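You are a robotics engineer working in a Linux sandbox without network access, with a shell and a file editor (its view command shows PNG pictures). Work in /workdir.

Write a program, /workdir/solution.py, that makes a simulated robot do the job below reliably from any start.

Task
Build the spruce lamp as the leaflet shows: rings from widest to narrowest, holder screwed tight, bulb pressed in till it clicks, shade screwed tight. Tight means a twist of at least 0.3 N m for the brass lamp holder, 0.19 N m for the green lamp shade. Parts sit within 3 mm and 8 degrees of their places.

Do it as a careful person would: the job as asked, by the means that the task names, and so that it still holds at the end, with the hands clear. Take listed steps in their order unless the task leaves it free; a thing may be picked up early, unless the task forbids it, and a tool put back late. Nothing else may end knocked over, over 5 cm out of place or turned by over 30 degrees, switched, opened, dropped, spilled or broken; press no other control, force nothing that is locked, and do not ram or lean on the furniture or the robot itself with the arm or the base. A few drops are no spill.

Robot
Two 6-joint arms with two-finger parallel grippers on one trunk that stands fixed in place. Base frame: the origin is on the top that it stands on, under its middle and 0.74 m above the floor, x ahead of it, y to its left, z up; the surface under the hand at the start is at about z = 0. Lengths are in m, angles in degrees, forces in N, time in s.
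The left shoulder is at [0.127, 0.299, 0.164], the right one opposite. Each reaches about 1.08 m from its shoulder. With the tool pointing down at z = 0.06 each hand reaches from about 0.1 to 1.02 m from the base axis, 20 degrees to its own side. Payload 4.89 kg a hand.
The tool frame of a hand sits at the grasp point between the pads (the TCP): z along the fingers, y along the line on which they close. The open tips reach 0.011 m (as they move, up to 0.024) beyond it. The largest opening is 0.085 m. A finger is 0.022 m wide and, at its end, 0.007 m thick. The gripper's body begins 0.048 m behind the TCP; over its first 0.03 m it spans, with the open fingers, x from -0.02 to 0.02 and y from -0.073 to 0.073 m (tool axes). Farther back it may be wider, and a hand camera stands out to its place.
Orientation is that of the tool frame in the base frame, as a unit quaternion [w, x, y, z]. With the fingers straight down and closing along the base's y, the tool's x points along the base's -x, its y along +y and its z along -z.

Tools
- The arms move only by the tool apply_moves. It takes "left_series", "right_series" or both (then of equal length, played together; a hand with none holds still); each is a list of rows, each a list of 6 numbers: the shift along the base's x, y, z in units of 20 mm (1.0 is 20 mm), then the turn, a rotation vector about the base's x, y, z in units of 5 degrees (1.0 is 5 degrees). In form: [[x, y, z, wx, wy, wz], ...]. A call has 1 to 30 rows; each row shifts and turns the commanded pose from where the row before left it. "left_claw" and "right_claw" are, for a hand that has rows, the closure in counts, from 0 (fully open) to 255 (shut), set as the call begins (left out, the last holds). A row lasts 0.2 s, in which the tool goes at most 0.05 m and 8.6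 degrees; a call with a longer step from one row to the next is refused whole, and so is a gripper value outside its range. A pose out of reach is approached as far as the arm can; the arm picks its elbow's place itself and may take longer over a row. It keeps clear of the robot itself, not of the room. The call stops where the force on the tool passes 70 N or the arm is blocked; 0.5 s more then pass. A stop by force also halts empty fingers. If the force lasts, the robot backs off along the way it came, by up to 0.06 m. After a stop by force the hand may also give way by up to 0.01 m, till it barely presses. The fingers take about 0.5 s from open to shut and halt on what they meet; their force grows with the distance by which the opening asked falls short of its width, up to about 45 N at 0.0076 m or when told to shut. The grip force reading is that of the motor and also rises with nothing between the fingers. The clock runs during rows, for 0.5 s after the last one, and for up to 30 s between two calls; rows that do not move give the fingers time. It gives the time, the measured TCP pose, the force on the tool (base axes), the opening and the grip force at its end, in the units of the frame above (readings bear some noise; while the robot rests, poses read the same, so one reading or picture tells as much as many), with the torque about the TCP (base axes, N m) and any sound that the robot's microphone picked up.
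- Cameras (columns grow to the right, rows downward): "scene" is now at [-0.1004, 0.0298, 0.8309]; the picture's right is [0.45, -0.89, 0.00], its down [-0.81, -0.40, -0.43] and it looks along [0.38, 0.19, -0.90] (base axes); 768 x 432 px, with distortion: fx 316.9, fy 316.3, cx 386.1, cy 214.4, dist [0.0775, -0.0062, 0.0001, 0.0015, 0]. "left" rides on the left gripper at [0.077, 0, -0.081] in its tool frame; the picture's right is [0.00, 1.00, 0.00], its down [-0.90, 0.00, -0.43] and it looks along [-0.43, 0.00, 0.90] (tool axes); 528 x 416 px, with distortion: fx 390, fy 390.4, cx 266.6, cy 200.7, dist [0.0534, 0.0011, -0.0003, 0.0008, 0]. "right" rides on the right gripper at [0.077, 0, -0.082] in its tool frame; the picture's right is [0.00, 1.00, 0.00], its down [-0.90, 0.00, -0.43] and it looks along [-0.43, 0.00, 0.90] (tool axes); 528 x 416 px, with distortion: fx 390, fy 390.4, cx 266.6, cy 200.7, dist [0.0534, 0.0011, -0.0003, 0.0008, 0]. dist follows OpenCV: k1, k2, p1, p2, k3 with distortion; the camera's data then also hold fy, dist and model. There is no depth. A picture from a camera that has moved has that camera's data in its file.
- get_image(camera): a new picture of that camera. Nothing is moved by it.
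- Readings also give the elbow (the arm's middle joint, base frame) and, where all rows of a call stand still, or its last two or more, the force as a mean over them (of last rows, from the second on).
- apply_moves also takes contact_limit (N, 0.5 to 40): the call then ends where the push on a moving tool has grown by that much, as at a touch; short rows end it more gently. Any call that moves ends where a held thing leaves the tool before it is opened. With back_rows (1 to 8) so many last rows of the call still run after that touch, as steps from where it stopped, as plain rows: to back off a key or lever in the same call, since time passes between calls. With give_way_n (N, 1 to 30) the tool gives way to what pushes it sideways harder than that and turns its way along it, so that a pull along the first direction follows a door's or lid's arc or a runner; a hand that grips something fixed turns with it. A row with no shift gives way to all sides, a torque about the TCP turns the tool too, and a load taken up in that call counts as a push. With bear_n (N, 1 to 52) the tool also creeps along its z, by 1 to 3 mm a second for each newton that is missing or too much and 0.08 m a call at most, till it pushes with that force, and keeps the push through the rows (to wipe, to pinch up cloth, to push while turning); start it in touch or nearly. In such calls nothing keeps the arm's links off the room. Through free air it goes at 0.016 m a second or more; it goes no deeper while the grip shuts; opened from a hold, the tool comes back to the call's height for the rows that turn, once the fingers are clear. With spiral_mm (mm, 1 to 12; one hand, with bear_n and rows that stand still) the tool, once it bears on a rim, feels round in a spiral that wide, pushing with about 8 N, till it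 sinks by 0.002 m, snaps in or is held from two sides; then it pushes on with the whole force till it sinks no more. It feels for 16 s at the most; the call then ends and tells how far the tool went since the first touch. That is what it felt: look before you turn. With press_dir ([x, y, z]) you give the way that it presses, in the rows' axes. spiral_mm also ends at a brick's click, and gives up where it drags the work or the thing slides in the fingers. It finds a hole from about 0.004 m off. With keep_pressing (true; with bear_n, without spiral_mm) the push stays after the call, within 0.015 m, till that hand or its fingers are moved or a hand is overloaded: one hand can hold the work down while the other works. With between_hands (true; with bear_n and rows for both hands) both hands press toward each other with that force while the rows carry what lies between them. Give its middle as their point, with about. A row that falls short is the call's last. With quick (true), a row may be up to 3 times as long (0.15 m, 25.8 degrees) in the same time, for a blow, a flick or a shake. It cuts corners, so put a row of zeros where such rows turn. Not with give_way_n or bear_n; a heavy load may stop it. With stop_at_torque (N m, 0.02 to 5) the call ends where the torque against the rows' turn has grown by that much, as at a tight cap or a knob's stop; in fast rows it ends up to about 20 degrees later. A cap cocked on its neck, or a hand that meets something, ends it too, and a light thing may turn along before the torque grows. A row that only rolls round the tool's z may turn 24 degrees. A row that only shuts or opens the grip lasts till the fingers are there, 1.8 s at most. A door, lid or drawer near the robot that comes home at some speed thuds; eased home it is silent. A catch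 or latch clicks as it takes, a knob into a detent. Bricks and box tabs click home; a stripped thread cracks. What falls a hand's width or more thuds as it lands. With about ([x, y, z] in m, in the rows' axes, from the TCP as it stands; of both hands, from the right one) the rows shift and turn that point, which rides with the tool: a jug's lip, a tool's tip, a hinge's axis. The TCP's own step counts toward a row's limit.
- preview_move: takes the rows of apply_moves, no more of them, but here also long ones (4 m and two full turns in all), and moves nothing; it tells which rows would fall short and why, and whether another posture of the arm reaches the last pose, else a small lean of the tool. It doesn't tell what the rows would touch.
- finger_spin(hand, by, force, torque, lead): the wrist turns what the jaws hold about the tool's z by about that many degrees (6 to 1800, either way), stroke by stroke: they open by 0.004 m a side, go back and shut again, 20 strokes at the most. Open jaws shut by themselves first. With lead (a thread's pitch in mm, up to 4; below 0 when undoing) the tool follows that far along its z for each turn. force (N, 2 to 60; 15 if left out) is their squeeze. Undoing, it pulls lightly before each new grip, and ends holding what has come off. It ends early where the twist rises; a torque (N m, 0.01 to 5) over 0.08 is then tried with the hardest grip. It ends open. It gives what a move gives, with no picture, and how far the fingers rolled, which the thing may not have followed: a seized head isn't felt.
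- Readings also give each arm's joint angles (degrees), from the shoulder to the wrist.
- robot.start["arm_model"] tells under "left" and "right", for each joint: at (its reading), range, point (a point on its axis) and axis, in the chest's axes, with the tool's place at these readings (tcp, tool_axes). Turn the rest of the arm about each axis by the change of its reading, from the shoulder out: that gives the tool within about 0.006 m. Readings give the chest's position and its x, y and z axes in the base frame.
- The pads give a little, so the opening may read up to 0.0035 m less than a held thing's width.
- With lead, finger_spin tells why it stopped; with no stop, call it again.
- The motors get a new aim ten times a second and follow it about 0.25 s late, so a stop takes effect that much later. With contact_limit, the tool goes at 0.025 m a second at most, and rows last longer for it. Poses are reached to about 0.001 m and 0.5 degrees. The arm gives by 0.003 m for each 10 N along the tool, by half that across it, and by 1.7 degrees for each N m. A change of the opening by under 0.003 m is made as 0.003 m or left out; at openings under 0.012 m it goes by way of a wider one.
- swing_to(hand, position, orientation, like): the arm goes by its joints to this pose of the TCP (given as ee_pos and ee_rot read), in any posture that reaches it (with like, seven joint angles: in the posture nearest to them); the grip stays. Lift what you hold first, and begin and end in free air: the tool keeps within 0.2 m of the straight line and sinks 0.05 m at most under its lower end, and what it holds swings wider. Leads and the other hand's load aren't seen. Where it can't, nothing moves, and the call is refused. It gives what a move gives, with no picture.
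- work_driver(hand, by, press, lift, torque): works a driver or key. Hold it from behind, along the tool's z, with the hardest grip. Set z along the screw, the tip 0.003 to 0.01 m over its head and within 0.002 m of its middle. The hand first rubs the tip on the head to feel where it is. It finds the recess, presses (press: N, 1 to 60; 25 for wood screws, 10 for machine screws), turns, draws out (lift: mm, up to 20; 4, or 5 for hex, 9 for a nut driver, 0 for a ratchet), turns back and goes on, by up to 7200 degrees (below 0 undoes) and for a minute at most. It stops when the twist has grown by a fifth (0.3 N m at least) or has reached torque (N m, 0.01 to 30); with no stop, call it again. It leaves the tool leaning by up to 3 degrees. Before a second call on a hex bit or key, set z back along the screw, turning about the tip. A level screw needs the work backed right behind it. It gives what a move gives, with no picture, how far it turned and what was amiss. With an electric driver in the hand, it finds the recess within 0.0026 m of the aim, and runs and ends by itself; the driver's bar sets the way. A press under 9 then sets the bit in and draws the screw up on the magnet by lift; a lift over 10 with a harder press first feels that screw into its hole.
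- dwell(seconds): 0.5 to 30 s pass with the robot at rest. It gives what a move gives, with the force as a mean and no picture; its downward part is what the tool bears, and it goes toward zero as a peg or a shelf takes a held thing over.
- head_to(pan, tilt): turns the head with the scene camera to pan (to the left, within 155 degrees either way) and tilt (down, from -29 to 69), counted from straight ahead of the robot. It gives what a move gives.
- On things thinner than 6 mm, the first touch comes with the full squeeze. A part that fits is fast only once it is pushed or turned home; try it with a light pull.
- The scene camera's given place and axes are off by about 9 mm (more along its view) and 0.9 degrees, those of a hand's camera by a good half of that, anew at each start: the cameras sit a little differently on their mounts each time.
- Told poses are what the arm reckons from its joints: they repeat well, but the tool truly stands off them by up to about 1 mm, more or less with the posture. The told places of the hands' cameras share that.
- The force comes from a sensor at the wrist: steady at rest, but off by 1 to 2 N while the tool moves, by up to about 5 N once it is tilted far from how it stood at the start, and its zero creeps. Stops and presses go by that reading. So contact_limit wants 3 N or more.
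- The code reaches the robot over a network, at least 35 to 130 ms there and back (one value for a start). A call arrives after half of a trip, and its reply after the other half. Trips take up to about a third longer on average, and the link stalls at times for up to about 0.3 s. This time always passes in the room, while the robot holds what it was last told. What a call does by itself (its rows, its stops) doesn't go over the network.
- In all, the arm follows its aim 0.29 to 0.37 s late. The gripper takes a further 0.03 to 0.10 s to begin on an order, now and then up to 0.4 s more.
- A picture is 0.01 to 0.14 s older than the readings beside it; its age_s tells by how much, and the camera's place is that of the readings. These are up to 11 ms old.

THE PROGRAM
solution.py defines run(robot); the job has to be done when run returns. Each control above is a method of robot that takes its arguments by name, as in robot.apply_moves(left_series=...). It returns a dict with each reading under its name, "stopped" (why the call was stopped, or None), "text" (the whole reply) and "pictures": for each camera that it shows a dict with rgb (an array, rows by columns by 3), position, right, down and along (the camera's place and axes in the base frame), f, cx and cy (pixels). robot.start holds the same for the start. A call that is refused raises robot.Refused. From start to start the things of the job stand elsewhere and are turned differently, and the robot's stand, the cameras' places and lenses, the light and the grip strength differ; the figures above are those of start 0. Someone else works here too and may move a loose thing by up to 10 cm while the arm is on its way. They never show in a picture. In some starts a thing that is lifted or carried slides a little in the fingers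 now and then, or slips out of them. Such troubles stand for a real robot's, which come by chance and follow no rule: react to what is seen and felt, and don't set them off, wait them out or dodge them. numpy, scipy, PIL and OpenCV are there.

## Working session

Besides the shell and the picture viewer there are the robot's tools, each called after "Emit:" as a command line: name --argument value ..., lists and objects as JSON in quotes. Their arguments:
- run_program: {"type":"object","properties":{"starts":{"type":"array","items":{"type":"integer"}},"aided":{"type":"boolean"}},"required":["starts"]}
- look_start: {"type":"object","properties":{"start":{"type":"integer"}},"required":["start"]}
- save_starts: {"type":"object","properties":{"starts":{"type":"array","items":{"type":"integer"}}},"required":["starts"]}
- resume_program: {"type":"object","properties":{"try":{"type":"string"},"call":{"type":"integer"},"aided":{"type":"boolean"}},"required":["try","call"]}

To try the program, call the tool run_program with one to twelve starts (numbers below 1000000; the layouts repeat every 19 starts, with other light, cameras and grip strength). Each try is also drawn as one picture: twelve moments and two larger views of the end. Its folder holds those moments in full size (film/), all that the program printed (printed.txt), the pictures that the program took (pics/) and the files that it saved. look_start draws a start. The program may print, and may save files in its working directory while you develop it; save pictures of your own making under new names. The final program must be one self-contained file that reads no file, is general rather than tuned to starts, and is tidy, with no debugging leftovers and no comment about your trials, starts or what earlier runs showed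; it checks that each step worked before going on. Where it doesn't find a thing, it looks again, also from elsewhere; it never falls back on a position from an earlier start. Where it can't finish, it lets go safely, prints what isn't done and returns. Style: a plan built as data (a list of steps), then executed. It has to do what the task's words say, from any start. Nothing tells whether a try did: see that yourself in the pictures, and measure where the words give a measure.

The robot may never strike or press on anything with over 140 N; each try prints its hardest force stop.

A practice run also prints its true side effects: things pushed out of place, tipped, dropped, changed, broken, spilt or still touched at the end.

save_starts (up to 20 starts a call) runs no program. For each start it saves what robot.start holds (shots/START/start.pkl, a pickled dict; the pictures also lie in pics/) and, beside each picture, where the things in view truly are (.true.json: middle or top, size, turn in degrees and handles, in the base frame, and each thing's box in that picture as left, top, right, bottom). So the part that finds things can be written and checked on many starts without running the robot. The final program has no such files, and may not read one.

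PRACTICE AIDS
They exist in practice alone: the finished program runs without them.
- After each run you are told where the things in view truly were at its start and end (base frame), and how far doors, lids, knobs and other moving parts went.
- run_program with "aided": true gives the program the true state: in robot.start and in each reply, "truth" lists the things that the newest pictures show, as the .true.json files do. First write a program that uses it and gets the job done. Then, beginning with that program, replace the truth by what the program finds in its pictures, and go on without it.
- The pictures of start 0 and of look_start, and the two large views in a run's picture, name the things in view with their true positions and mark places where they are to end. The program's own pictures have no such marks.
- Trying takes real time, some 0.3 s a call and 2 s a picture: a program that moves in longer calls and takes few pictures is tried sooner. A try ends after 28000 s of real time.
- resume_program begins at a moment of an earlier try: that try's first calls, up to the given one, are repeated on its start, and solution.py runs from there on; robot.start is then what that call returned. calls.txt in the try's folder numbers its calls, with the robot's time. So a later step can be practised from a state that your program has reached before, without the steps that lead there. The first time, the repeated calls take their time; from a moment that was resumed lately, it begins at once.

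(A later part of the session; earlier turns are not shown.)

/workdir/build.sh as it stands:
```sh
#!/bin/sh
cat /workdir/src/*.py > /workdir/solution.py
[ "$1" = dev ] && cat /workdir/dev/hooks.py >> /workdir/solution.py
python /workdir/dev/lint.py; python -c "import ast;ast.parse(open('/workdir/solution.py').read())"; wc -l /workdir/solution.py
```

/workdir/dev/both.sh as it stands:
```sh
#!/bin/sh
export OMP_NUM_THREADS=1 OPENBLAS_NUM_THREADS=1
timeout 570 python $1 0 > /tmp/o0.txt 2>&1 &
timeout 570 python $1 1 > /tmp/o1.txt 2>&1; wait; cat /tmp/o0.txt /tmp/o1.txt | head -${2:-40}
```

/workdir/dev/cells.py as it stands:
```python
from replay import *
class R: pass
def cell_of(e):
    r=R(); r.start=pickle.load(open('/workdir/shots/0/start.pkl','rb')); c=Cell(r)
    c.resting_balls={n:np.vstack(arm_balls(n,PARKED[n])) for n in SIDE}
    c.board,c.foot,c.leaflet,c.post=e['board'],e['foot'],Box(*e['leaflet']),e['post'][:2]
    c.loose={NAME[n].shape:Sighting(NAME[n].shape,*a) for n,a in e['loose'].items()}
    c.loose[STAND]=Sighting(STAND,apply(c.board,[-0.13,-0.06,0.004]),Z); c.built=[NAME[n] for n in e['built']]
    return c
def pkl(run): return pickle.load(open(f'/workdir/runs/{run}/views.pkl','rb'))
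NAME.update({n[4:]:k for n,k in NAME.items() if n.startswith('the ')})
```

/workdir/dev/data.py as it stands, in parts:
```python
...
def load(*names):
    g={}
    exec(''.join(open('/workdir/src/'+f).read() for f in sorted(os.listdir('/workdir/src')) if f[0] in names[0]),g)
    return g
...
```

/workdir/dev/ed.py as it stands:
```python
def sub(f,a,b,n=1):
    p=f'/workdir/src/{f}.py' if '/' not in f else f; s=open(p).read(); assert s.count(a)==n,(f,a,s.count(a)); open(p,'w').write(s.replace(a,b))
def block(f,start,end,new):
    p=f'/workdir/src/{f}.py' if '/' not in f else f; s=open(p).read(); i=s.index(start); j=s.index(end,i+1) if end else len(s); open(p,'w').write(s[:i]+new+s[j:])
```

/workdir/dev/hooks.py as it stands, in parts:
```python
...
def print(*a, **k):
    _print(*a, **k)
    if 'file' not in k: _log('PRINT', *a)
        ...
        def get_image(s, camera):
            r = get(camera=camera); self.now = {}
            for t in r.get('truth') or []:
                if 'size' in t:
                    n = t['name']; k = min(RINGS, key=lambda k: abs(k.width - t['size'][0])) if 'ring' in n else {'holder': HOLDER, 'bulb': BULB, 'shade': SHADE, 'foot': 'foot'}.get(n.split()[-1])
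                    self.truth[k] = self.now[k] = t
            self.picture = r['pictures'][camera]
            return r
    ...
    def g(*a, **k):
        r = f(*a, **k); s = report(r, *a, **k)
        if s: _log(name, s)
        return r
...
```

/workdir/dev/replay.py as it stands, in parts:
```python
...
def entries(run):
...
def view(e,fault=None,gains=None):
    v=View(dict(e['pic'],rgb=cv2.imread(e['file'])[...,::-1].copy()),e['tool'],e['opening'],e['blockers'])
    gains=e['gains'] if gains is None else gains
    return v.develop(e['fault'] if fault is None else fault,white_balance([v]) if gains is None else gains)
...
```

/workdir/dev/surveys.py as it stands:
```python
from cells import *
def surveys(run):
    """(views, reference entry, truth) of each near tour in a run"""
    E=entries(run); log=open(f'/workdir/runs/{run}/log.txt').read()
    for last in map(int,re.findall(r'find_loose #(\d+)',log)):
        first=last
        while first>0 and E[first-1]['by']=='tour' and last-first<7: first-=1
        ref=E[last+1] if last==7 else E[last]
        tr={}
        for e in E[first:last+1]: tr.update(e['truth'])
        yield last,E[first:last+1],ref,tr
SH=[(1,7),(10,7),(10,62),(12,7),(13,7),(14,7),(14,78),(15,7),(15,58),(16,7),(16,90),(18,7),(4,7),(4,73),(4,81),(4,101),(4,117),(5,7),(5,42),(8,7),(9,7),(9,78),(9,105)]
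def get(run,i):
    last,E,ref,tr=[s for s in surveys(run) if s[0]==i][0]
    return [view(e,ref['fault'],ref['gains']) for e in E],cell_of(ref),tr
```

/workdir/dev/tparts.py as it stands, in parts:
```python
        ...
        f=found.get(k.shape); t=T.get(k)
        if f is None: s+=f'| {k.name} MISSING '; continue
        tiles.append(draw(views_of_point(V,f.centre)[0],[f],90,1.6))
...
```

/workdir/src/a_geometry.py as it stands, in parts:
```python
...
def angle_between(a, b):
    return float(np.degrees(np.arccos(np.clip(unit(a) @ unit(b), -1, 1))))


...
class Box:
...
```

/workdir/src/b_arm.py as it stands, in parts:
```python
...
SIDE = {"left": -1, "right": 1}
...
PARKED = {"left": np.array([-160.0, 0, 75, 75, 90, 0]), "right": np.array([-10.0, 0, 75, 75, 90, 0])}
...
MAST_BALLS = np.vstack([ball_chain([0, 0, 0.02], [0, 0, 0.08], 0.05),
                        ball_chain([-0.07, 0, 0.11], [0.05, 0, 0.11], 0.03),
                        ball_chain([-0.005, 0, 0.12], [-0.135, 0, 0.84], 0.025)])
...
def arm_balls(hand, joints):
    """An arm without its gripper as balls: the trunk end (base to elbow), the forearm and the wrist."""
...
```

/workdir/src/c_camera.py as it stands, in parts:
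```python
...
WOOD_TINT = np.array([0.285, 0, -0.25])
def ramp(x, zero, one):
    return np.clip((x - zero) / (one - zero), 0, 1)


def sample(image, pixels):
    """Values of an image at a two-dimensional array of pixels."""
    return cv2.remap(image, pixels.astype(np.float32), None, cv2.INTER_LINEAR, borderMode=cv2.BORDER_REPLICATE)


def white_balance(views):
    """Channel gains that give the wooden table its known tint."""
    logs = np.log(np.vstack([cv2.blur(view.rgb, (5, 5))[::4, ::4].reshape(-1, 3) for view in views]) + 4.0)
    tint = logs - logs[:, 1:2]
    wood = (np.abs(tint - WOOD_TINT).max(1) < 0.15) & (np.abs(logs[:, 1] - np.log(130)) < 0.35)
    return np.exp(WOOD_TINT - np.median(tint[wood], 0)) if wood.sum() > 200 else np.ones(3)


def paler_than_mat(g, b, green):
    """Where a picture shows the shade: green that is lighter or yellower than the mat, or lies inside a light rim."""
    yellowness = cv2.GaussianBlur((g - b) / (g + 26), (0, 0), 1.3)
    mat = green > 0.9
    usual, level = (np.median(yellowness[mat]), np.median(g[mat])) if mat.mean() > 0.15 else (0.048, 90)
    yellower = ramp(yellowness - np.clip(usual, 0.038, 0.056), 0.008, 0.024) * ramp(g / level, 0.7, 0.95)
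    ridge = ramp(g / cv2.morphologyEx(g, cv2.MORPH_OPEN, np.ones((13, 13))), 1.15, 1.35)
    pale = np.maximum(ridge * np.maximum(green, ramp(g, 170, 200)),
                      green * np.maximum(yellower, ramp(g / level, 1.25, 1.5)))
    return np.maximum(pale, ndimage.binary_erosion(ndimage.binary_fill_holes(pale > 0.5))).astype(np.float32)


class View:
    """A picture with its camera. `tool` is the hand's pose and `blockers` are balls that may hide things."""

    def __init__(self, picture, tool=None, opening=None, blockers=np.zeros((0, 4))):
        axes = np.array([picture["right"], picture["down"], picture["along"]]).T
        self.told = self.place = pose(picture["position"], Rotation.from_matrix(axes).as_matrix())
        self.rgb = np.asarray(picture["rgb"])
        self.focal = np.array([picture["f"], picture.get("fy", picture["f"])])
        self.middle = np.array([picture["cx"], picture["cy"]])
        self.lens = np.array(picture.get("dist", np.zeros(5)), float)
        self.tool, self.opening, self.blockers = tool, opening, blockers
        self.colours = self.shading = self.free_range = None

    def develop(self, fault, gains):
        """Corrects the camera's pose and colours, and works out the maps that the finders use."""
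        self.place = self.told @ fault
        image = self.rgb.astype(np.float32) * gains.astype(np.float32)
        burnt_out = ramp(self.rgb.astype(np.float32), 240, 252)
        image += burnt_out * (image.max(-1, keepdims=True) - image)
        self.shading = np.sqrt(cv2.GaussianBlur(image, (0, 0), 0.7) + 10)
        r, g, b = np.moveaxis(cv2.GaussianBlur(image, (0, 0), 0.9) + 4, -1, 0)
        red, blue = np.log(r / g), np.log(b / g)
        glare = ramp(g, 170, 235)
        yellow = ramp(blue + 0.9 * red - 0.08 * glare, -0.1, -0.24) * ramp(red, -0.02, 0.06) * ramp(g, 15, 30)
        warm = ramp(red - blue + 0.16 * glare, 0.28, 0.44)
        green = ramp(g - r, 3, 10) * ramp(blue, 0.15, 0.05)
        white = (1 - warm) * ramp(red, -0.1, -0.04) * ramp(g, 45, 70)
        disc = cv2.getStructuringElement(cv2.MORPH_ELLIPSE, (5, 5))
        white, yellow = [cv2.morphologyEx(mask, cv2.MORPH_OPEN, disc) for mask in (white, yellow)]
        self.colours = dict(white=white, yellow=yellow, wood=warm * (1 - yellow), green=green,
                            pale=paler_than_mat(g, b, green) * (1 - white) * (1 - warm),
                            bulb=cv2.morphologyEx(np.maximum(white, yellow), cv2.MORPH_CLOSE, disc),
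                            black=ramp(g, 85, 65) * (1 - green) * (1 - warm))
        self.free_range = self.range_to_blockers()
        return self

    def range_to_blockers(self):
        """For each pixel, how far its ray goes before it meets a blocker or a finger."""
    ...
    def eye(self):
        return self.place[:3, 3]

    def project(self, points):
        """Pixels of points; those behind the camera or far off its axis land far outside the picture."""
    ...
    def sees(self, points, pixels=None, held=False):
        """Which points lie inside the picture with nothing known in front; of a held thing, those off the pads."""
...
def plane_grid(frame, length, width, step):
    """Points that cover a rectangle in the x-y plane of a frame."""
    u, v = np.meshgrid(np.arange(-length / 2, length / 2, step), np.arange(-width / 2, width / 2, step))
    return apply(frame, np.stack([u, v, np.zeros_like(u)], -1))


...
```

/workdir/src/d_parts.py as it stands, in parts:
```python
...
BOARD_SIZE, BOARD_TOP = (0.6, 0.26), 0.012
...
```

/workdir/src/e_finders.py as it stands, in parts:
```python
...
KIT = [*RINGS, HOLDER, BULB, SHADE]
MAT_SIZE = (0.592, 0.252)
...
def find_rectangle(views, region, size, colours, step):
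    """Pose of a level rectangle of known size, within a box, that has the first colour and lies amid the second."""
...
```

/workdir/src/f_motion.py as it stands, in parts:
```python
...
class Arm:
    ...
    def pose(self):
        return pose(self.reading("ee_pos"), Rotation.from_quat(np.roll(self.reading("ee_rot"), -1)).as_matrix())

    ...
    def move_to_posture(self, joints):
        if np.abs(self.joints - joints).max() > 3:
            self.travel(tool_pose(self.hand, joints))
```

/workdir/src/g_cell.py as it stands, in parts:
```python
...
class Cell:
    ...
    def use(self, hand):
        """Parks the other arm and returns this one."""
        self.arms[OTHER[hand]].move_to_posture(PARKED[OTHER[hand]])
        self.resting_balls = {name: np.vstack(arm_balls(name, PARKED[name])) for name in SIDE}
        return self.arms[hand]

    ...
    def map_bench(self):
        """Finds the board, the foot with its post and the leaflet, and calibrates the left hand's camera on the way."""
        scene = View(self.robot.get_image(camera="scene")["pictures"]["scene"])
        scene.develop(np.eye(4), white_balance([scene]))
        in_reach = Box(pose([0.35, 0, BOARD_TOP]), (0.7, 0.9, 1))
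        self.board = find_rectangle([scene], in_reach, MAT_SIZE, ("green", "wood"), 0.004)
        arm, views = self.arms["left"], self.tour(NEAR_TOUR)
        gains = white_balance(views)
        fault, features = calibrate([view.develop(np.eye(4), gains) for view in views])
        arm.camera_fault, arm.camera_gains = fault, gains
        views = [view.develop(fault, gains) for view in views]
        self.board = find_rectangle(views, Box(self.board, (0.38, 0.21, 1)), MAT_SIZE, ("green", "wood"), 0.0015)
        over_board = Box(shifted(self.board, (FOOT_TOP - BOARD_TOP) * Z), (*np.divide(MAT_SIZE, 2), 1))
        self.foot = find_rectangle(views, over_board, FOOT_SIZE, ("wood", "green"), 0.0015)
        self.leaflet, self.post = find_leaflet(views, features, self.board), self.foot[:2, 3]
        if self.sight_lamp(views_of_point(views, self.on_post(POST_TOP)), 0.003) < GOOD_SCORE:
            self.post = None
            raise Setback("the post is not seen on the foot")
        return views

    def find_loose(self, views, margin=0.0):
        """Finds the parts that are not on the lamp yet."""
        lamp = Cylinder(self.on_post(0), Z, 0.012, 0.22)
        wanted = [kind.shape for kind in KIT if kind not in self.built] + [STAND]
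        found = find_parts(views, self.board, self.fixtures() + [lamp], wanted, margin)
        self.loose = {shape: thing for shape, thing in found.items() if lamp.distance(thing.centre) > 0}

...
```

```bash
cd /workdir/dev && cat > t.py <<'E'
from cells import *
rows=[]
for n in sorted(int(os.path.basename(d)) for d in glob.glob('/workdir/shots/*') if os.path.exists(d+'/start.pkl'))[int(sys.argv[1])::2]:
    S=pickle.load(open(f'/workdir/shots/{n}/start.pkl','rb')); tr=[]
    for f in glob.glob(f'/workdir/shots/{n}/pics/*.true.json'):
        j=json.load(open(f)); tr+=j if isinstance(j,list) else j.get('things',[])
    b=[t for t in tr if 'board' in t['name']]
    sc=View(S['pictures']['scene']); sc.develop(np.eye(4),white_balance([sc]))
    try: B=find_rectangle([sc],Box(pose([0.35,0,BOARD_TOP]),(0.7,0.9,1)),MAT_SIZE,('green','wood'),0.004); p=B[:2,3]; yaw=np.degrees(np.arctan2(B[1,0],B[0,0]))
    except Setback: p=np.array([9,9]); yaw=0
    v=View(S['pictures']['left']); g=white_balance([v]); im=v.rgb.astype(np.float32); G=im[...,1]
    noise=np.median(np.abs(G-cv2.medianBlur(v.rgb,3)[...,1])+0.0)+np.mean(np.minimum(np.abs(G-cv2.blur(G,(3,3))),3))
    sharp=np.percentile(np.abs(cv2.Laplacian(cv2.GaussianBlur(G,(0,0),.6),-1)),99.7)/np.percentile(np.abs(cv2.Laplacian(cv2.GaussianBlur(G,(0,0),2),-1)),99.7)
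    rows.append([n,*p,yaw,*(b[0]['centre'][:2] if b else (np.nan,np.nan)),g[0],g[2],np.median(G),(im.max(-1)>250).mean(),noise,sharp,S['left_ee_pos'][2]])
np.save(f'/tmp/st{sys.argv[1]}.npy',rows)
E
./both.sh t.py; python - <<'E'
import numpy as np
R=np.vstack([np.load(f'/tmp/st{k}.npy') for k in (0,1)]); n=R[:,0].astype(int); L=n%19
med=np.array([np.nanmedian(R[L==l],0) for l in L])
e=np.hypot(*(R[:,1:3]-med[:,1:3]).T)*1000; print('board vs layout median',[(int(n[k]),int(e[k]),int(R[k,3]-med[k,3])) for k in np.argsort(-e)[:8]])
t=np.hypot(*(R[:,4:6]-med[:,4:6]).T)*1000; print('true board varies',np.nanmax(t))
for name,v in (('gain r',R[:,6]),('gain b',R[:,7]),('r-b',R[:,6]-R[:,7]),('r+b',R[:,6]+R[:,7]),('bright',R[:,8]/med[:,8]),('clip',R[:,9]),('noise',R[:,10]/med[:,10]),('sharp',R[:,11]/med[:,11])):
    o=np.argsort(v); print(name.ljust(7),' '.join(f'{n[k]}:{v[k]:.2f}' for k in o[:5]),'...',' '.join(f'{n[k]}:{v[k]:.2f}' for k in o[-5:]))
E
```

```text
board vs layout median [(160, 1111, -71), (128, 37, 0), (120, 35, -1), (199, 33, 0), (142, 31, -1), (145, 30, 0), (103, 30, 0), (194, 27, 0)]
true board varies 0.0
gain r  176:0.90 133:0.95 106:0.96 110:0.97 123:0.97 ... 172:1.07 9:1.07 143:1.07 192:1.08 119:1.08
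gain b  112:0.94 119:0.94 143:0.94 187:0.95 197:0.95 ... 133:1.04 176:1.04 121:1.05 110:1.05 186:1.06
r-b     176:-0.14 133:-0.09 110:-0.08 186:-0.08 106:-0.06 ... 115:0.11 192:0.11 112:0.12 143:0.12 119:0.14
r+b     176:1.95 126:1.96 187:1.97 123:1.97 165:1.98 ... 181:2.04 185:2.04 121:2.05 192:2.05 170:2.06
bright  182:0.72 176:0.74 161:0.76 191:0.82 166:0.82 ... 158:1.17 9:1.19 142:1.27 189:1.33 167:1.37
clip    6:0.00 8:0.00 14:0.00 112:0.00 108:0.00 ... 105:0.32 128:0.32 181:0.37 167:0.39 189:0.47
noise   148:0.37 120:0.41 196:0.42 144:0.44 167:0.46 ... 9:2.33 188:2.38 159:2.46 195:2.47 140:2.61
sharp   107:0.59 171:0.61 143:0.64 182:0.64 144:0.65 ... 11:1.32 140:1.39 124:1.42 197:1.49 10:1.51
```

```bash
cd /workdir/dev && cat > t2.py <<'E'
from cells import *
def S(n): return pickle.load(open(f'/workdir/shots/{n}/start.pkl','rb'))
top=[]
sc=View(S(160)['pictures']['scene']); g=white_balance([sc]); sc.develop(np.eye(4),g); print(g.round(2).tolist())
top=np.hstack([sc.rgb,np.uint8(255*np.dstack([sc.colours['yellow'],sc.colours['green'],sc.colours['wood']]))]); top=cv2.resize(top,(1320,371),interpolation=cv2.INTER_AREA)
T=[cv2.resize(S(n)['pictures']['left']['rgb'],(264,208),interpolation=cv2.INTER_AREA) for n in (176,182,189,167,140)]
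cv2.imwrite('/workdir/m.png',np.vstack([top,np.hstack(T)])[...,::-1])
E
python t2.py
```

```text
[1.1, 1.0, 0.91]
```

View /workdir/m.png

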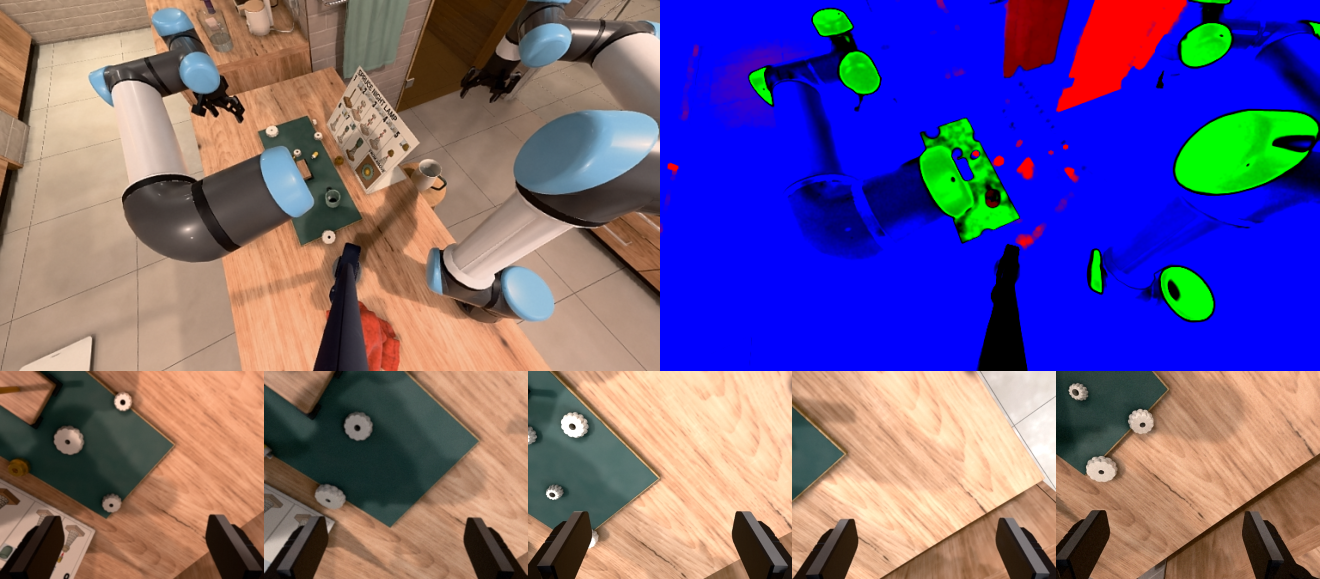

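```bash
cd /workdir && cat > /tmp/e.py <<'E'
import sys; sys.path.insert(0,'dev')
from ed import *
block('c_camera','def white_balance(','def paler_than_mat(','''def white_balance(views):
    """Channel gains that give the wooden table in front of the robot its known tint."""
    grid = plane_grid(pose([0.33, 0, 0]), 0.66, 1.1, 0.006)
    colours = np.vstack([sample(cv2.blur(view.rgb, (5, 5)), view.project(grid))[view.sees(grid)] for view in views])
    logs = np.log(colours[(colours[:, 1] > 70) & (colours.max(1) < 245)] + 4.0)
    tints, usual = logs - logs[:, 1:2], WOOD_TINT
    for width in (0.18, 0.08):
        wood = np.abs(tints - usual).max(1) < width
        usual = np.median(tints[wood], 0) if wood.sum() > 100 else usual
    return np.exp(WOOD_TINT - usual)


def true_colours(rgb, gains):
    """A picture with its colours balanced. Burnt-out channels are raised to match white or, if only red is, wood."""
    image, burnt = rgb * gains.astype(np.float32), ramp(rgb.astype(np.float32), 240, 252)
    image += burnt * (image.max(-1, keepdims=True) - image)
    r, g, b = np.moveaxis(image, -1, 0)
    like_wood = g * np.minimum(g / (b + 1), np.exp(WOOD_TINT[0]))
    r += burnt[..., 0] * (1 - burnt[..., 1]) * np.maximum(like_wood - r, 0)
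    return image


''')
sub('c_camera','''        image = self.rgb.astype(np.float32) * gains.astype(np.float32)
        burnt_out = ramp(self.rgb.astype(np.float32), 240, 252)
        image += burnt_out * (image.max(-1, keepdims=True) - image)
''','''        image = true_colours(self.rgb, gains)
''')
sub('c_camera','''        self.colours = self.shading = self.free_range = None
''','''        self.free_range = self.range_to_blockers()
        self.colours = self.shading = None
''')
sub('c_camera','''        self.free_range = self.range_to_blockers()
        return self
''','''        return self
''')
sub('g_cell','''        scene = View(self.robot.get_image(camera="scene")["pictures"]["scene"])
''','''        body = [balls for hand, arm in self.arms.items() for balls in arm_balls(hand, arm.joints)] + [MAST_BALLS]
        scene = View(self.robot.get_image(camera="scene")["pictures"]["scene"], blockers=np.vstack(body))
''')
E
python /tmp/e.py; ./build.sh dev; cd dev; python - <<'E'
s=open('t.py').read()
s=s.replace("sc=View(S['pictures']['scene']);","sc=View(S['pictures']['scene'],blockers=np.vstack([b_ for h in SIDE for b_ in arm_balls(h,np.delete(S[h+'_joint angles'],2))]+[MAST_BALLS]));")
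open('tshots.py','w').write(s)
E
./both.sh tshots.py; cat > stats.py <<'E'
import numpy as np
R=np.vstack([np.load(f'/tmp/st{k}.npy') for k in (0,1)]); n=R[:,0].astype(int); L=n%19
med=np.array([np.nanmedian(R[L==l],0) for l in L])
e=np.hypot(*(R[:,1:3]-med[:,1:3]).T)*1000; print('board vs layout median',[(int(n[k]),int(e[k]),int(R[k,3]-med[k,3])) for k in np.argsort(-e)[:8]], np.abs(R[:,3]-med[:,3]).max())
for name,v in (('gain r',R[:,6]),('gain b',R[:,7])):
    o=np.argsort(v); print(name.ljust(7),' '.join(f'{n[k]}:{v[k]:.2f}' for k in o[:5]),'...',' '.join(f'{n[k]}:{v[k]:.2f}' for k in o[-5:]))
E
python stats.py 2>/dev/null; cat > t.py <<'E'
from surveys import *
runs=[os.path.basename(r) for r in sorted(glob.glob('/workdir/runs/02[34]_*'))]
for run in runs[int(sys.argv[1])::2]:
    V,c,tr=get(run,7); ref=entries(run)[8]; g=white_balance(V); V=[v.develop(ref['fault'],g) for v in V]; old=dict(c.loose); c.find_loose(V); s=run[1:].replace('start','')+f" {((g/ref['gains']-1)*1000).round()[::2]}"
    for k in KIT:
        t=tr.get(k.name); a,b=old.get(k.shape),c.loose.get(k.shape)
        if not t: continue
        if b is None: s+=f' {k.name} MISSING'; continue
        f=lambda th:(np.linalg.norm(th.centre-t['centre'])*1000,angle_between(th.axis,Z)-t['tilt'])
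        if abs(f(b)[1])>4 or f(b)[0]>2.5 or b.score<.52: s+=f" | {k.name} {b.score:.2f} t{t['tilt']} %.1f/%.0f"%f(b)
    print(s,end=' ; ')
print()
E
cp t.py tsurvey.py; ./both.sh t.py
```

```text
1804 /workdir/solution.py
board vs layout median [(128, 37, 0), (120, 36, -1), (160, 35, 0), (199, 33, 0), (145, 32, 0), (142, 31, -1), (103, 30, 0), (194, 29, -1)] 1.6000000000000014
gain r  176:0.90 133:0.96 106:0.96 110:0.97 123:0.97 ... 156:1.07 178:1.07 143:1.07 192:1.08 9:1.09
gain b  112:0.93 143:0.94 187:0.95 115:0.95 126:0.95 ... 7:1.04 121:1.05 110:1.05 176:1.05 186:1.06
23_19 [-1. -1.] ; 23_20 [ 2. -6.] ; 23_23 [-1. -1.] ; 23_25 [-2.  2.] ; 23_27 [ 15. -16.] | ring 6 0.66 t90 0.9/-5 ; 23_29 [ 0. -4.] ; 24_3 [-3.  2.] ; 24_31 [-6.  2.] ; 24_33 [ 0. -2.] ; 24_35 [ 2. -3.] | the holder 0.49 t19 1.3/-3 ; 24_37 [ 2. -3.] ; 24_6 [ 0. -1.] ; 
23_2 [-0. -1.] ; 23_21 [-1. -0.] | ring 6 0.71 t0 0.7/4 ; 23_24 [-5.  2.] ; 23_26 [-2.  4.] | ring 4 0.68 t0 0.9/5 ; 23_28 [-2.  2.] ; 23_3 [-3.  3.] ; 24_30 [-1. -3.] | ring 1 0.71 t21 2.9/1 ; 24_32 [ 0. -0.] ; 24_34 [-2. -0.] ; 24_36 [ 0. -1.] ; 24_40 [-2.  2.] ; 24_9 [-1.  0.] ; 
```

```bash
cd /workdir && cat > /tmp/e.py <<'E'
import sys; sys.path.insert(0,'dev')
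from ed import *
block('g_cell','    def map_bench(','        arm, views = self.arms["left"], self.tour','''    def sight_board(self):
        """Roughly where the board lies, as the scene camera shows it past the arms."""
        body = [balls for hand, arm in self.arms.items() for balls in arm_balls(hand, arm.joints)] + [MAST_BALLS]
        scene = View(self.robot.get_image(camera="scene")["pictures"]["scene"], blockers=np.vstack(body))
        scene.develop(np.eye(4), white_balance([scene]))
        in_reach = Box(pose([0.35, 0, BOARD_TOP]), (0.7, 0.9, 1))
        return find_rectangle([scene], in_reach, MAT_SIZE, ("green", "wood"), 0.004)

    def map_bench(self):
        """Finds the board, the foot with its post and the leaflet, and calibrates the left hand's camera on the way."""
        try:
            self.board = self.sight_board()
        except Setback:
            self.use("left").move_to_posture(PARKED["left"])
            self.board = self.sight_board()
''')
E
python /tmp/e.py; ./build.sh dev
```

```text
1812 /workdir/solution.py
```

Emit:
run_program --starts '[176,182,161,189,167,181,140,107,143,160,186,195]' --aided true

```text
start 176: the program ran to its end; ended at 642 s after 425 calls; force stops 0; side effects: none; picture: runs/030_start176/film.png
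truly, at the start (base frame, m): porcelain scale ring middle [0.372, 0.379, 0.02], turned 138.0 degrees; porcelain scale ring middle [0.024, 0.145, 0.02], turned -99.0 degrees; porcelain scale ring middle [0.529, 0.459, 0.02], turned -158.0 degrees; porcelain scale ring middle [0.296, 0.494, 0.02], turned 146.0 degrees; brass lamp holder middle [0.43, 0.265, 0.026], turned -3.0 degrees; yellow push-in bulb middle [0.289, 0.1, 0.021], turned -135.0 degrees; green lamp shade middle [0.142, 0.059, 0.042], turned -47.0 degrees; lamp leaflet middle [0.573, 0.184, 0.133], turned -128.0 degrees; lamp foot middle [0.274, 0.309, 0.078], turned -129.0 degrees; lamp work board middle [0.297, 0.29, 0.01], turned -129.0 degrees
truly, at the end (base frame, m): porcelain scale ring middle [0.273, 0.309, 0.042], turned 135.0 degrees; porcelain scale ring middle [0.273, 0.309, 0.058], turned -56.0 degrees; porcelain scale ring middle [0.273, 0.309, 0.074], turned 168.0 degrees; porcelain scale ring middle [0.273, 0.309, 0.09], turned -43.0 degrees; porcelain scale ring middle [0.273, 0.309, 0.106], turned 103.0 degrees; brass lamp holder middle [0.273, 0.309, 0.144], turned -10.0 degrees; yellow push-in bulb middle [0.273, 0.309, 0.17], turned 3.0 degrees; green lamp shade middle [0.273, 0.309, 0.174], turned 30.0 degrees; lamp leaflet middle [0.573, 0.184, 0.133], turned -128.0 degrees
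put ring 1 on the post: ring 1 slipped out of the fingers
put ring 5 on the post: ring 5 catches 0.012 m short of its place
The lamp is built.

start 182: the program ran to its end; ended at 513 s after 356 calls; force stops 0; side effects: none; picture: runs/030_start182/film.png
truly, at the start (base frame, m): porcelain scale ring middle [0.516, 0.339, 0.018], turned 121.0 degrees; porcelain scale ring middle [0.051, 0.176, 0.02], turned 20.0 degrees; porcelain scale ring middle [0.375, 0.407, 0.02], turned 38.0 degrees; porcelain scale ring middle [0.251, 0.227, 0.02], turned -99.0 degrees; porcelain scale ring middle [0.143, 0.283, 0.02], turned -100.0 degrees; brass lamp holder middle [0.328, 0.078, 0.014], turned 38.0 degrees; yellow push-in bulb middle [0.415, 0.239, 0.021], turned 132.0 degrees; green lamp shade middle [0.349, 0.18, 0.042], turned 7.0 degrees; lamp leaflet middle [0.536, 0.112, 0.133], turned -128.0 degrees; lamp foot middle [0.291, 0.324, 0.078], turned -129.0 degrees; lamp work board middle [0.314, 0.305, 0.01], turned -129.0 degrees
truly, at the end (base frame, m): porcelain scale ring middle [0.291, 0.324, 0.042], turned 135.0 degrees; porcelain scale ring middle [0.29, 0.323, 0.058], turned 89.0 degrees; porcelain scale ring middle [0.291, 0.323, 0.074], turned 29.0 degrees; porcelain scale ring middle [0.29, 0.323, 0.09], turned -76.0 degrees; porcelain scale ring middle [0.291, 0.323, 0.106], turned -62.0 degrees; brass lamp holder middle [0.291, 0.323, 0.144], turned 46.0 degrees; yellow push-in bulb middle [0.291, 0.323, 0.17], turned 26.0 degrees; green lamp shade middle [0.291, 0.323, 0.173], turned 38.0 degrees; lamp leaflet middle [0.536, 0.112, 0.133], turned -128.0 degrees; lamp foot middle [0.291, 0.323, 0.078], turned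 -129.0 degrees
put ring 6 on the post: ring 6 sits too awkwardly in the fingers
The lamp is built.

start 161: the program ran to its end; ended at 499 s after 337 calls; force stops 0; side effects: none; picture: runs/030_start161/film.png
truly, at the start (base frame, m): porcelain scale ring middle [0.547, 0.443, 0.018], turned 159.0 degrees; porcelain scale ring middle [0.032, 0.142, 0.017], turned 108.0 degrees; porcelain scale ring middle [0.395, 0.406, 0.02], turned -166.0 degrees; porcelain scale ring middle [0.078, 0.066, 0.02], turned -161.0 degrees; porcelain scale ring middle [0.455, 0.461, 0.02], turned 102.0 degrees; brass lamp holder middle [0.435, 0.278, 0.026], turned -89.0 degrees; yellow push-in bulb middle [0.163, 0.004, 0.021], turned 158.0 degrees; green lamp shade middle [0.207, 0.091, 0.042], turned -42.0 degrees; lamp leaflet middle [0.574, 0.121, 0.133], turned -133.0 degrees; lamp foot middle [0.286, 0.264, 0.078], turned -132.0 degrees; lamp work board middle [0.308, 0.244, 0.01], turned -132.0 degrees
truly, at the end (base frame, m): porcelain scale ring middle [0.286, 0.263, 0.042], turned 124.0 degrees; porcelain scale ring middle [0.286, 0.263, 0.058], turned 165.0 degrees; porcelain scale ring middle [0.286, 0.263, 0.074], turned 165.0 degrees; porcelain scale ring middle [0.286, 0.263, 0.09], turned -135.0 degrees; porcelain scale ring middle [0.286, 0.263, 0.106], turned -31.0 degrees; brass lamp holder middle [0.286, 0.263, 0.144], turned -103.0 degrees; yellow push-in bulb middle [0.286, 0.263, 0.17], turned 21.0 degrees; green lamp shade middle [0.286, 0.263, 0.174], turned 4.0 degrees; lamp leaflet middle [0.574, 0.121, 0.133], turned -133.0 degrees; lamp foot middle [0.286, 0.263, 0.078], turned -132.0 degrees
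The lamp is built.

start 189: the program ran to its end; ended at 500 s after 332 calls; force stops 0; side effects: none; picture: runs/030_start189/film.png
truly, at the start (base frame, m): porcelain scale ring middle [0.542, 0.221, 0.017], turned -5.0 degrees; porcelain scale ring middle [0.054, 0.156, 0.018], turned -64.0 degrees; porcelain scale ring middle [0.626, 0.369, 0.02], turned -117.0 degrees; porcelain scale ring middle [0.38, 0.389, 0.02], turned 80.0 degrees; porcelain scale ring middle [0.396, 0.303, 0.02], turned 72.0 degrees; porcelain scale ring middle [0.508, 0.327, 0.02], turned 9.0 degrees; brass lamp holder middle [0.452, 0.161, 0.026], turned -112.0 degrees; yellow push-in bulb middle [0.333, 0.1, 0.021], turned 116.0 degrees; green lamp shade middle [0.364, 0.013, 0.034], turned 43.0 degrees; lamp foot middle [0.326, 0.257, 0.078], turned -138.0 degrees; lamp leaflet middle [0.553, 0.014, 0.133], turned -139.0 degrees; lamp work board middle [0.346, 0.234, 0.01], turned -138.0 degrees
truly, at the end (base frame, m): porcelain scale ring middle [0.325, 0.257, 0.042], turned 0.0 degrees; porcelain scale ring middle [0.326, 0.257, 0.058], turned 0.0 degrees; porcelain scale ring middle [0.326, 0.257, 0.074], turned -139.0 degrees; porcelain scale ring middle [0.325, 0.257, 0.09], turned 57.0 degrees; porcelain scale ring middle [0.326, 0.257, 0.106], turned 49.0 degrees; brass lamp holder middle [0.326, 0.257, 0.144], turned -111.0 degrees; yellow push-in bulb middle [0.326, 0.257, 0.17], turned 16.0 degrees; green lamp shade middle [0.326, 0.257, 0.174], turned -144.0 degrees; lamp leaflet middle [0.553, 0.014, 0.133], turned -139.0 degrees; lamp foot middle [0.326, 0.257, 0.078], turned -138.0 degrees; lamp work board middle [0.346, 0.234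, 0.01], turned -138.0 degrees
put ring 1 on the post: ring 1 slipped out of the fingers
The lamp is built.

start 167: the program ran to its end; ended at 468 s after 309 calls; force stops 0; side effects: none; picture: runs/030_start167/film.png
truly, at the start (base frame, m): porcelain scale ring middle [0.605, 0.241, 0.017], turned -151.0 degrees; porcelain scale ring middle [0.066, 0.109, 0.02], turned -51.0 degrees; porcelain scale ring middle [0.178, 0.234, 0.02], turned 54.0 degrees; porcelain scale ring middle [0.326, 0.381, 0.015], turned -148.0 degrees; porcelain scale ring middle [0.246, 0.284, 0.02], turned 11.0 degrees; porcelain scale ring middle [0.526, 0.175, 0.014], turned 63.0 degrees; brass lamp holder middle [0.407, 0.169, 0.026], turned 108.0 degrees; yellow push-in bulb middle [0.296, 0.062, 0.021], turned 76.0 degrees; green lamp shade middle [0.294, -0.057, 0.031], turned 91.0 degrees; lamp leaflet middle [0.502, -0.048, 0.133], turned -140.0 degrees; lamp foot middle [0.307, 0.218, 0.078], turned -141.0 degrees; lamp work board middle [0.326, 0.194, 0.01], turned -141.0 degrees
truly, at the end (base frame, m): porcelain scale ring middle [0.306, 0.218, 0.042], turned -143.0 degrees; porcelain scale ring middle [0.307, 0.218, 0.058], turned -2.0 degrees; porcelain scale ring middle [0.307, 0.218, 0.074], turned 60.0 degrees; porcelain scale ring middle [0.307, 0.218, 0.09], turned -145.0 degrees; porcelain scale ring middle [0.307, 0.219, 0.106], turned 0.0 degrees; brass lamp holder middle [0.307, 0.218, 0.144], turned 96.0 degrees; yellow push-in bulb middle [0.307, 0.218, 0.17], turned -32.0 degrees; green lamp shade middle [0.307, 0.218, 0.174], turned -42.0 degrees; lamp foot middle [0.307, 0.218, 0.078], turned -141.0 degrees
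The lamp is built.

start 181: the program ran to its end; ended at 193 s after 133 calls; force stops 0; side effects: none; picture: runs/030_start181/film.png
truly, at the start (base frame, m): porcelain scale ring middle [0.329, 0.44, 0.016], turned 21.0 degrees; porcelain scale ring middle [0.594, 0.373, 0.02], turned 29.0 degrees; porcelain scale ring middle [0.612, 0.463, 0.015], turned -76.0 degrees; porcelain scale ring middle [0.55, 0.497, 0.02], turned 169.0 degrees; brass lamp holder middle [0.397, 0.145, 0.026], turned -10.0 degrees; yellow push-in bulb middle [0.387, 0.248, 0.021], turned 90.0 degrees; green lamp shade middle [0.268, 0.048, 0.042], turned -119.0 degrees; lamp foot middle [0.34, 0.299, 0.078], turned -139.0 degrees; lamp work board middle [0.36, 0.277, 0.01], turned -139.0 degrees; lamp leaflet middle [0.536, 0.066, 0.133], turned -140.0 degrees
truly, at the end (base frame, m): porcelain scale ring middle [0.341, 0.299, 0.042], turned 47.0 degrees; porcelain scale ring middle [0.341, 0.299, 0.058], turned 165.0 degrees; porcelain scale ring middle [0.34, 0.3, 0.074], turned 22.0 degrees; porcelain scale ring middle [0.34, 0.299, 0.09], turned -101.0 degrees; porcelain scale ring middle [0.156, 0.151, 0.02], turned -165.0 degrees; brass lamp holder middle [0.397, 0.145, 0.026], turned -10.0 degrees; yellow push-in bulb middle [0.387, 0.248, 0.021], turned 90.0 degrees; green lamp shade middle [0.268, 0.048, 0.042], turned -119.0 degrees; lamp foot middle [0.34, 0.299, 0.078], turned -139.0 degrees; lamp work board middle [0.36, 0.277, 0.01], turned -139.0 degrees; lamp leaflet middle [0.536, 0.066, 0.133], turned -140.0 degrees
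put ring 5 on the post: the right hand has no free way to [ 0.6 -0.4  0.5]
put ring 5 on the post: the right hand has no free way to [ 0.6 -0.4  0.5]
put ring 5 on the post: the right hand has no free way to [ 0.6 -0.4  0.5]
put ring 5 on the post: the right hand has no free way to [ 0.6 -0.4  0.5]
put ring 5 on the post: the right hand has no free way to [ 0.6 -0.4  0.5]
put ring 5 on the post: the right hand has no free way to [ 0.6 -0.4  0.5]
Not done: put ring 5 on the post; put ring 6 on the post; put the holder on the post; screw the holder tight; put the bulb in the holder; press the bulb in till it clicks; put the shade on the holder; screw the shade tight; take the hands away
while clearing the hands: the right hand has no free way to [ 0.6 -0.4  0.5]

start 140: the program ran to its end; ended at 519 s after 339 calls; force stops 0; side effects: none; picture: runs/030_start140/film.png
truly, at the start (base frame, m): porcelain scale ring middle [0.586, 0.386, 0.016], turned -13.0 degrees; porcelain scale ring middle [0.014, 0.159, 0.018], turned -95.0 degrees; porcelain scale ring middle [0.486, 0.48, 0.019], turned 60.0 degrees; porcelain scale ring middle [0.51, 0.279, 0.02], turned -159.0 degrees; porcelain scale ring middle [0.206, 0.131, 0.02], turned 89.0 degrees; porcelain scale ring middle [0.436, 0.376, 0.02], turned -30.0 degrees; brass lamp holder middle [0.373, 0.215, 0.026], turned -9.0 degrees; yellow push-in bulb middle [0.267, 0.037, 0.021], turned 104.0 degrees; green lamp shade middle [0.342, 0.04, 0.034], turned -32.0 degrees; lamp leaflet middle [0.494, 0.013, 0.133], turned -138.0 degrees; lamp work board middle [0.298, 0.236, 0.01], turned -137.0 degrees; lamp foot middle [0.277, 0.258, 0.078], turned -137.0 degrees
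truly, at the end (base frame, m): porcelain scale ring middle [0.277, 0.257, 0.042], turned -38.0 degrees; porcelain scale ring middle [0.277, 0.257, 0.058], turned -29.0 degrees; porcelain scale ring middle [0.277, 0.257, 0.074], turned 15.0 degrees; porcelain scale ring middle [0.276, 0.257, 0.09], turned -166.0 degrees; porcelain scale ring middle [0.277, 0.258, 0.106], turned 129.0 degrees; brass lamp holder middle [0.277, 0.258, 0.144], turned -35.0 degrees; yellow push-in bulb middle [0.277, 0.258, 0.17], turned 14.0 degrees; green lamp shade middle [0.277, 0.258, 0.174], turned 125.0 degrees; lamp leaflet middle [0.494, 0.013, 0.133], turned -138.0 degrees
put ring 4 on the post: ring 4 slipped out of the fingers
The lamp is built.

start 107: the program ran to its end; ended at 486 s after 313 calls; force stops 0; side effects: none; picture: runs/030_start107/film.png
truly, at the start (base frame, m): porcelain scale ring middle [0.525, 0.446, 0.02], turned 108.0 degrees; porcelain scale ring middle [0.022, 0.107, 0.018], turned -142.0 degrees; porcelain scale ring middle [0.541, 0.284, 0.02], turned 126.0 degrees; porcelain scale ring middle [0.162, 0.27, 0.02], turned -106.0 degrees; porcelain scale ring middle [0.378, 0.331, 0.02], turned 169.0 degrees; porcelain scale ring middle [0.346, 0.465, 0.014], turned 86.0 degrees; brass lamp holder middle [0.462, 0.258, 0.026], turned 100.0 degrees; yellow push-in bulb middle [0.426, 0.125, 0.009], turned -125.0 degrees; green lamp shade middle [0.271, 0.071, 0.042], turned -13.0 degrees; lamp leaflet middle [0.518, 0.032, 0.133], turned -136.0 degrees; lamp foot middle [0.297, 0.263, 0.078], turned -136.0 degrees
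truly, at the end (base frame, m): porcelain scale ring middle [0.297, 0.263, 0.042], turned 90.0 degrees; porcelain scale ring middle [0.297, 0.263, 0.058], turned 30.0 degrees; porcelain scale ring middle [0.297, 0.263, 0.074], turned 115.0 degrees; porcelain scale ring middle [0.296, 0.263, 0.09], turned -85.0 degrees; porcelain scale ring middle [0.297, 0.263, 0.106], turned 151.0 degrees; brass lamp holder middle [0.297, 0.263, 0.144], turned 82.0 degrees; yellow push-in bulb middle [0.297, 0.263, 0.17], turned 16.0 degrees; green lamp shade middle [0.297, 0.263, 0.174], turned 20.0 degrees; lamp leaflet middle [0.518, 0.032, 0.133], turned -136.0 degrees; lamp foot middle [0.297, 0.263, 0.078], turned -137.0 degrees
The lamp is built.

start 143: the program ran to its end; ended at 631 s after 414 calls; force stops 0; side effects: none; picture: runs/030_start143/film.png
truly, at the start (base frame, m): porcelain scale ring middle [0.329, 0.44, 0.016], turned 21.0 degrees; porcelain scale ring middle [0.198, 0.21, 0.02], turned 146.0 degrees; porcelain scale ring middle [0.594, 0.373, 0.02], turned 29.0 degrees; porcelain scale ring middle [0.612, 0.463, 0.015], turned -76.0 degrees; porcelain scale ring middle [0.55, 0.497, 0.02], turned 169.0 degrees; brass lamp holder middle [0.397, 0.145, 0.026], turned -10.0 degrees; yellow push-in bulb middle [0.387, 0.248, 0.021], turned 90.0 degrees; green lamp shade middle [0.268, 0.048, 0.042], turned -119.0 degrees; lamp foot middle [0.34, 0.299, 0.078], turned -139.0 degrees; lamp work board middle [0.36, 0.277, 0.01], turned -139.0 degrees; lamp leaflet middle [0.536, 0.066, 0.133], turned -140.0 degrees
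truly, at the end (base frame, m): porcelain scale ring middle [0.341, 0.299, 0.042], turned -122.0 degrees; porcelain scale ring middle [0.341, 0.3, 0.058], turned 180.0 degrees; porcelain scale ring middle [0.341, 0.3, 0.074], turned 15.0 degrees; porcelain scale ring middle [0.341, 0.3, 0.09], turned -106.0 degrees; porcelain scale ring middle [0.341, 0.299, 0.106], turned -118.0 degrees; brass lamp holder middle [0.341, 0.3, 0.144], turned 5.0 degrees; yellow push-in bulb middle [0.341, 0.3, 0.17], turned -13.0 degrees; green lamp shade middle [0.341, 0.3, 0.174], turned -63.0 degrees; lamp leaflet middle [0.536, 0.066, 0.133], turned -140.0 degrees; lamp foot middle [0.341, 0.3, 0.078], turned -139.0 degrees; lamp work board middle [0.36, 0.277, 0.01], turned -139.0 degrees
put ring 1 on the post: ring 1 slipped out of the fingers
put ring 2 on the post: ring 2 slipped out of the fingers
The lamp is built.

start 160: the program ran to its end; ended at 467 s after 306 calls; force stops 0; side effects: none; picture: runs/030_start160/film.png
truly, at the start (base frame, m): porcelain scale ring middle [0.503, 0.497, 0.02], turned 116.0 degrees; porcelain scale ring middle [0.095, 0.093, 0.017], turned -125.0 degrees; porcelain scale ring middle [0.537, 0.279, 0.02], turned 157.0 degrees; porcelain scale ring middle [0.42, 0.339, 0.02], turned 117.0 degrees; porcelain scale ring middle [0.62, 0.325, 0.013], turned 37.0 degrees; brass lamp holder middle [0.438, 0.148, 0.014], turned -146.0 degrees; yellow push-in bulb middle [0.427, 0.26, 0.021], turned 71.0 degrees; green lamp shade middle [0.234, 0.118, 0.042], turned 141.0 degrees; lamp foot middle [0.325, 0.301, 0.078], turned -140.0 degrees; lamp work board middle [0.345, 0.278, 0.01], turned -140.0 degrees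; lamp leaflet middle [0.533, 0.057, 0.133], turned -140.0 degrees
truly, at the end (base frame, m): porcelain scale ring middle [0.326, 0.301, 0.042], turned 86.0 degrees; porcelain scale ring middle [0.326, 0.301, 0.058], turned 57.0 degrees; porcelain scale ring middle [0.326, 0.301, 0.074], turned -45.0 degrees; porcelain scale ring middle [0.326, 0.301, 0.09], turned 164.0 degrees; porcelain scale ring middle [0.326, 0.301, 0.106], turned 130.0 degrees; brass lamp holder middle [0.326, 0.301, 0.144], turned -119.0 degrees; yellow push-in bulb middle [0.326, 0.301, 0.17], turned -16.0 degrees; green lamp shade middle [0.326, 0.301, 0.174], turned 178.0 degrees; lamp leaflet middle [0.533, 0.057, 0.133], turned -140.0 degrees; lamp foot middle [0.326, 0.301, 0.078], turned -140.0 degrees; lamp work board middle [0.345, 0.278, 0.01], turned -140.0 degrees
The lamp is built.

start 186: the program ran to its end; ended at 463 s after 298 calls; force stops 0; side effects: none; picture: runs/030_start186/film.png
truly, at the start (base frame, m): porcelain scale ring middle [0.605, 0.241, 0.017], turned -151.0 degrees; porcelain scale ring middle [0.066, 0.109, 0.02], turned -51.0 degrees; porcelain scale ring middle [0.178, 0.234, 0.02], turned 54.0 degrees; porcelain scale ring middle [0.326, 0.381, 0.015], turned -148.0 degrees; porcelain scale ring middle [0.246, 0.284, 0.02], turned 11.0 degrees; porcelain scale ring middle [0.526, 0.175, 0.014], turned 63.0 degrees; brass lamp holder middle [0.407, 0.169, 0.026], turned 108.0 degrees; yellow push-in bulb middle [0.296, 0.062, 0.021], turned 76.0 degrees; green lamp shade middle [0.294, -0.057, 0.031], turned 91.0 degrees; lamp leaflet middle [0.502, -0.048, 0.133], turned -140.0 degrees; lamp foot middle [0.307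, 0.218, 0.078], turned -141.0 degrees; lamp work board middle [0.326, 0.194, 0.01], turned -141.0 degrees
truly, at the end (base frame, m): porcelain scale ring middle [0.306, 0.218, 0.042], turned -161.0 degrees; porcelain scale ring middle [0.306, 0.218, 0.058], turned 4.0 degrees; porcelain scale ring middle [0.306, 0.218, 0.074], turned 58.0 degrees; porcelain scale ring middle [0.306, 0.218, 0.09], turned -143.0 degrees; porcelain scale ring middle [0.306, 0.218, 0.106], turned -6.0 degrees; brass lamp holder middle [0.306, 0.217, 0.144], turned 93.0 degrees; yellow push-in bulb middle [0.306, 0.217, 0.17], turned -27.0 degrees; green lamp shade middle [0.306, 0.217, 0.174], turned -38.0 degrees; lamp foot middle [0.306, 0.217, 0.078], turned -141.0 degrees
The lamp is built.

start 195: the program ran to its end; ended at 589 s after 418 calls; force stops 0; side effects: none; picture: runs/030_start195/film.png
truly, at the start (base frame, m): porcelain scale ring middle [0.372, 0.379, 0.02], turned 138.0 degrees; porcelain scale ring middle [0.024, 0.145, 0.02], turned -99.0 degrees; porcelain scale ring middle [0.529, 0.459, 0.02], turned -158.0 degrees; porcelain scale ring middle [0.185, 0.376, 0.016], turned -68.0 degrees; porcelain scale ring middle [0.296, 0.494, 0.02], turned 146.0 degrees; porcelain scale ring middle [0.214, 0.426, 0.013], turned 45.0 degrees; brass lamp holder middle [0.43, 0.265, 0.026], turned -3.0 degrees; yellow push-in bulb middle [0.289, 0.1, 0.021], turned -135.0 degrees; green lamp shade middle [0.142, 0.059, 0.042], turned -47.0 degrees; lamp leaflet middle [0.573, 0.184, 0.133], turned -128.0 degrees; lamp work board middle [0.297, 0.29, 0.01], turned -129.0 degrees; lamp foot middle [0.274, 0.309, 0.078], turned -129.0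 degrees
truly, at the end (base frame, m): porcelain scale ring middle [0.273, 0.309, 0.042], turned 125.0 degrees; porcelain scale ring middle [0.273, 0.309, 0.058], turned -42.0 degrees; porcelain scale ring middle [0.273, 0.309, 0.074], turned -177.0 degrees; porcelain scale ring middle [0.273, 0.31, 0.09], turned -163.0 degrees; porcelain scale ring middle [0.273, 0.309, 0.106], turned 99.0 degrees; brass lamp holder middle [0.274, 0.309, 0.144], turned -5.0 degrees; yellow push-in bulb middle [0.274, 0.309, 0.17], turned -2.0 degrees; green lamp shade middle [0.274, 0.309, 0.174], turned 26.0 degrees; lamp leaflet middle [0.573, 0.184, 0.133], turned -128.0 degrees
The lamp is built.
```

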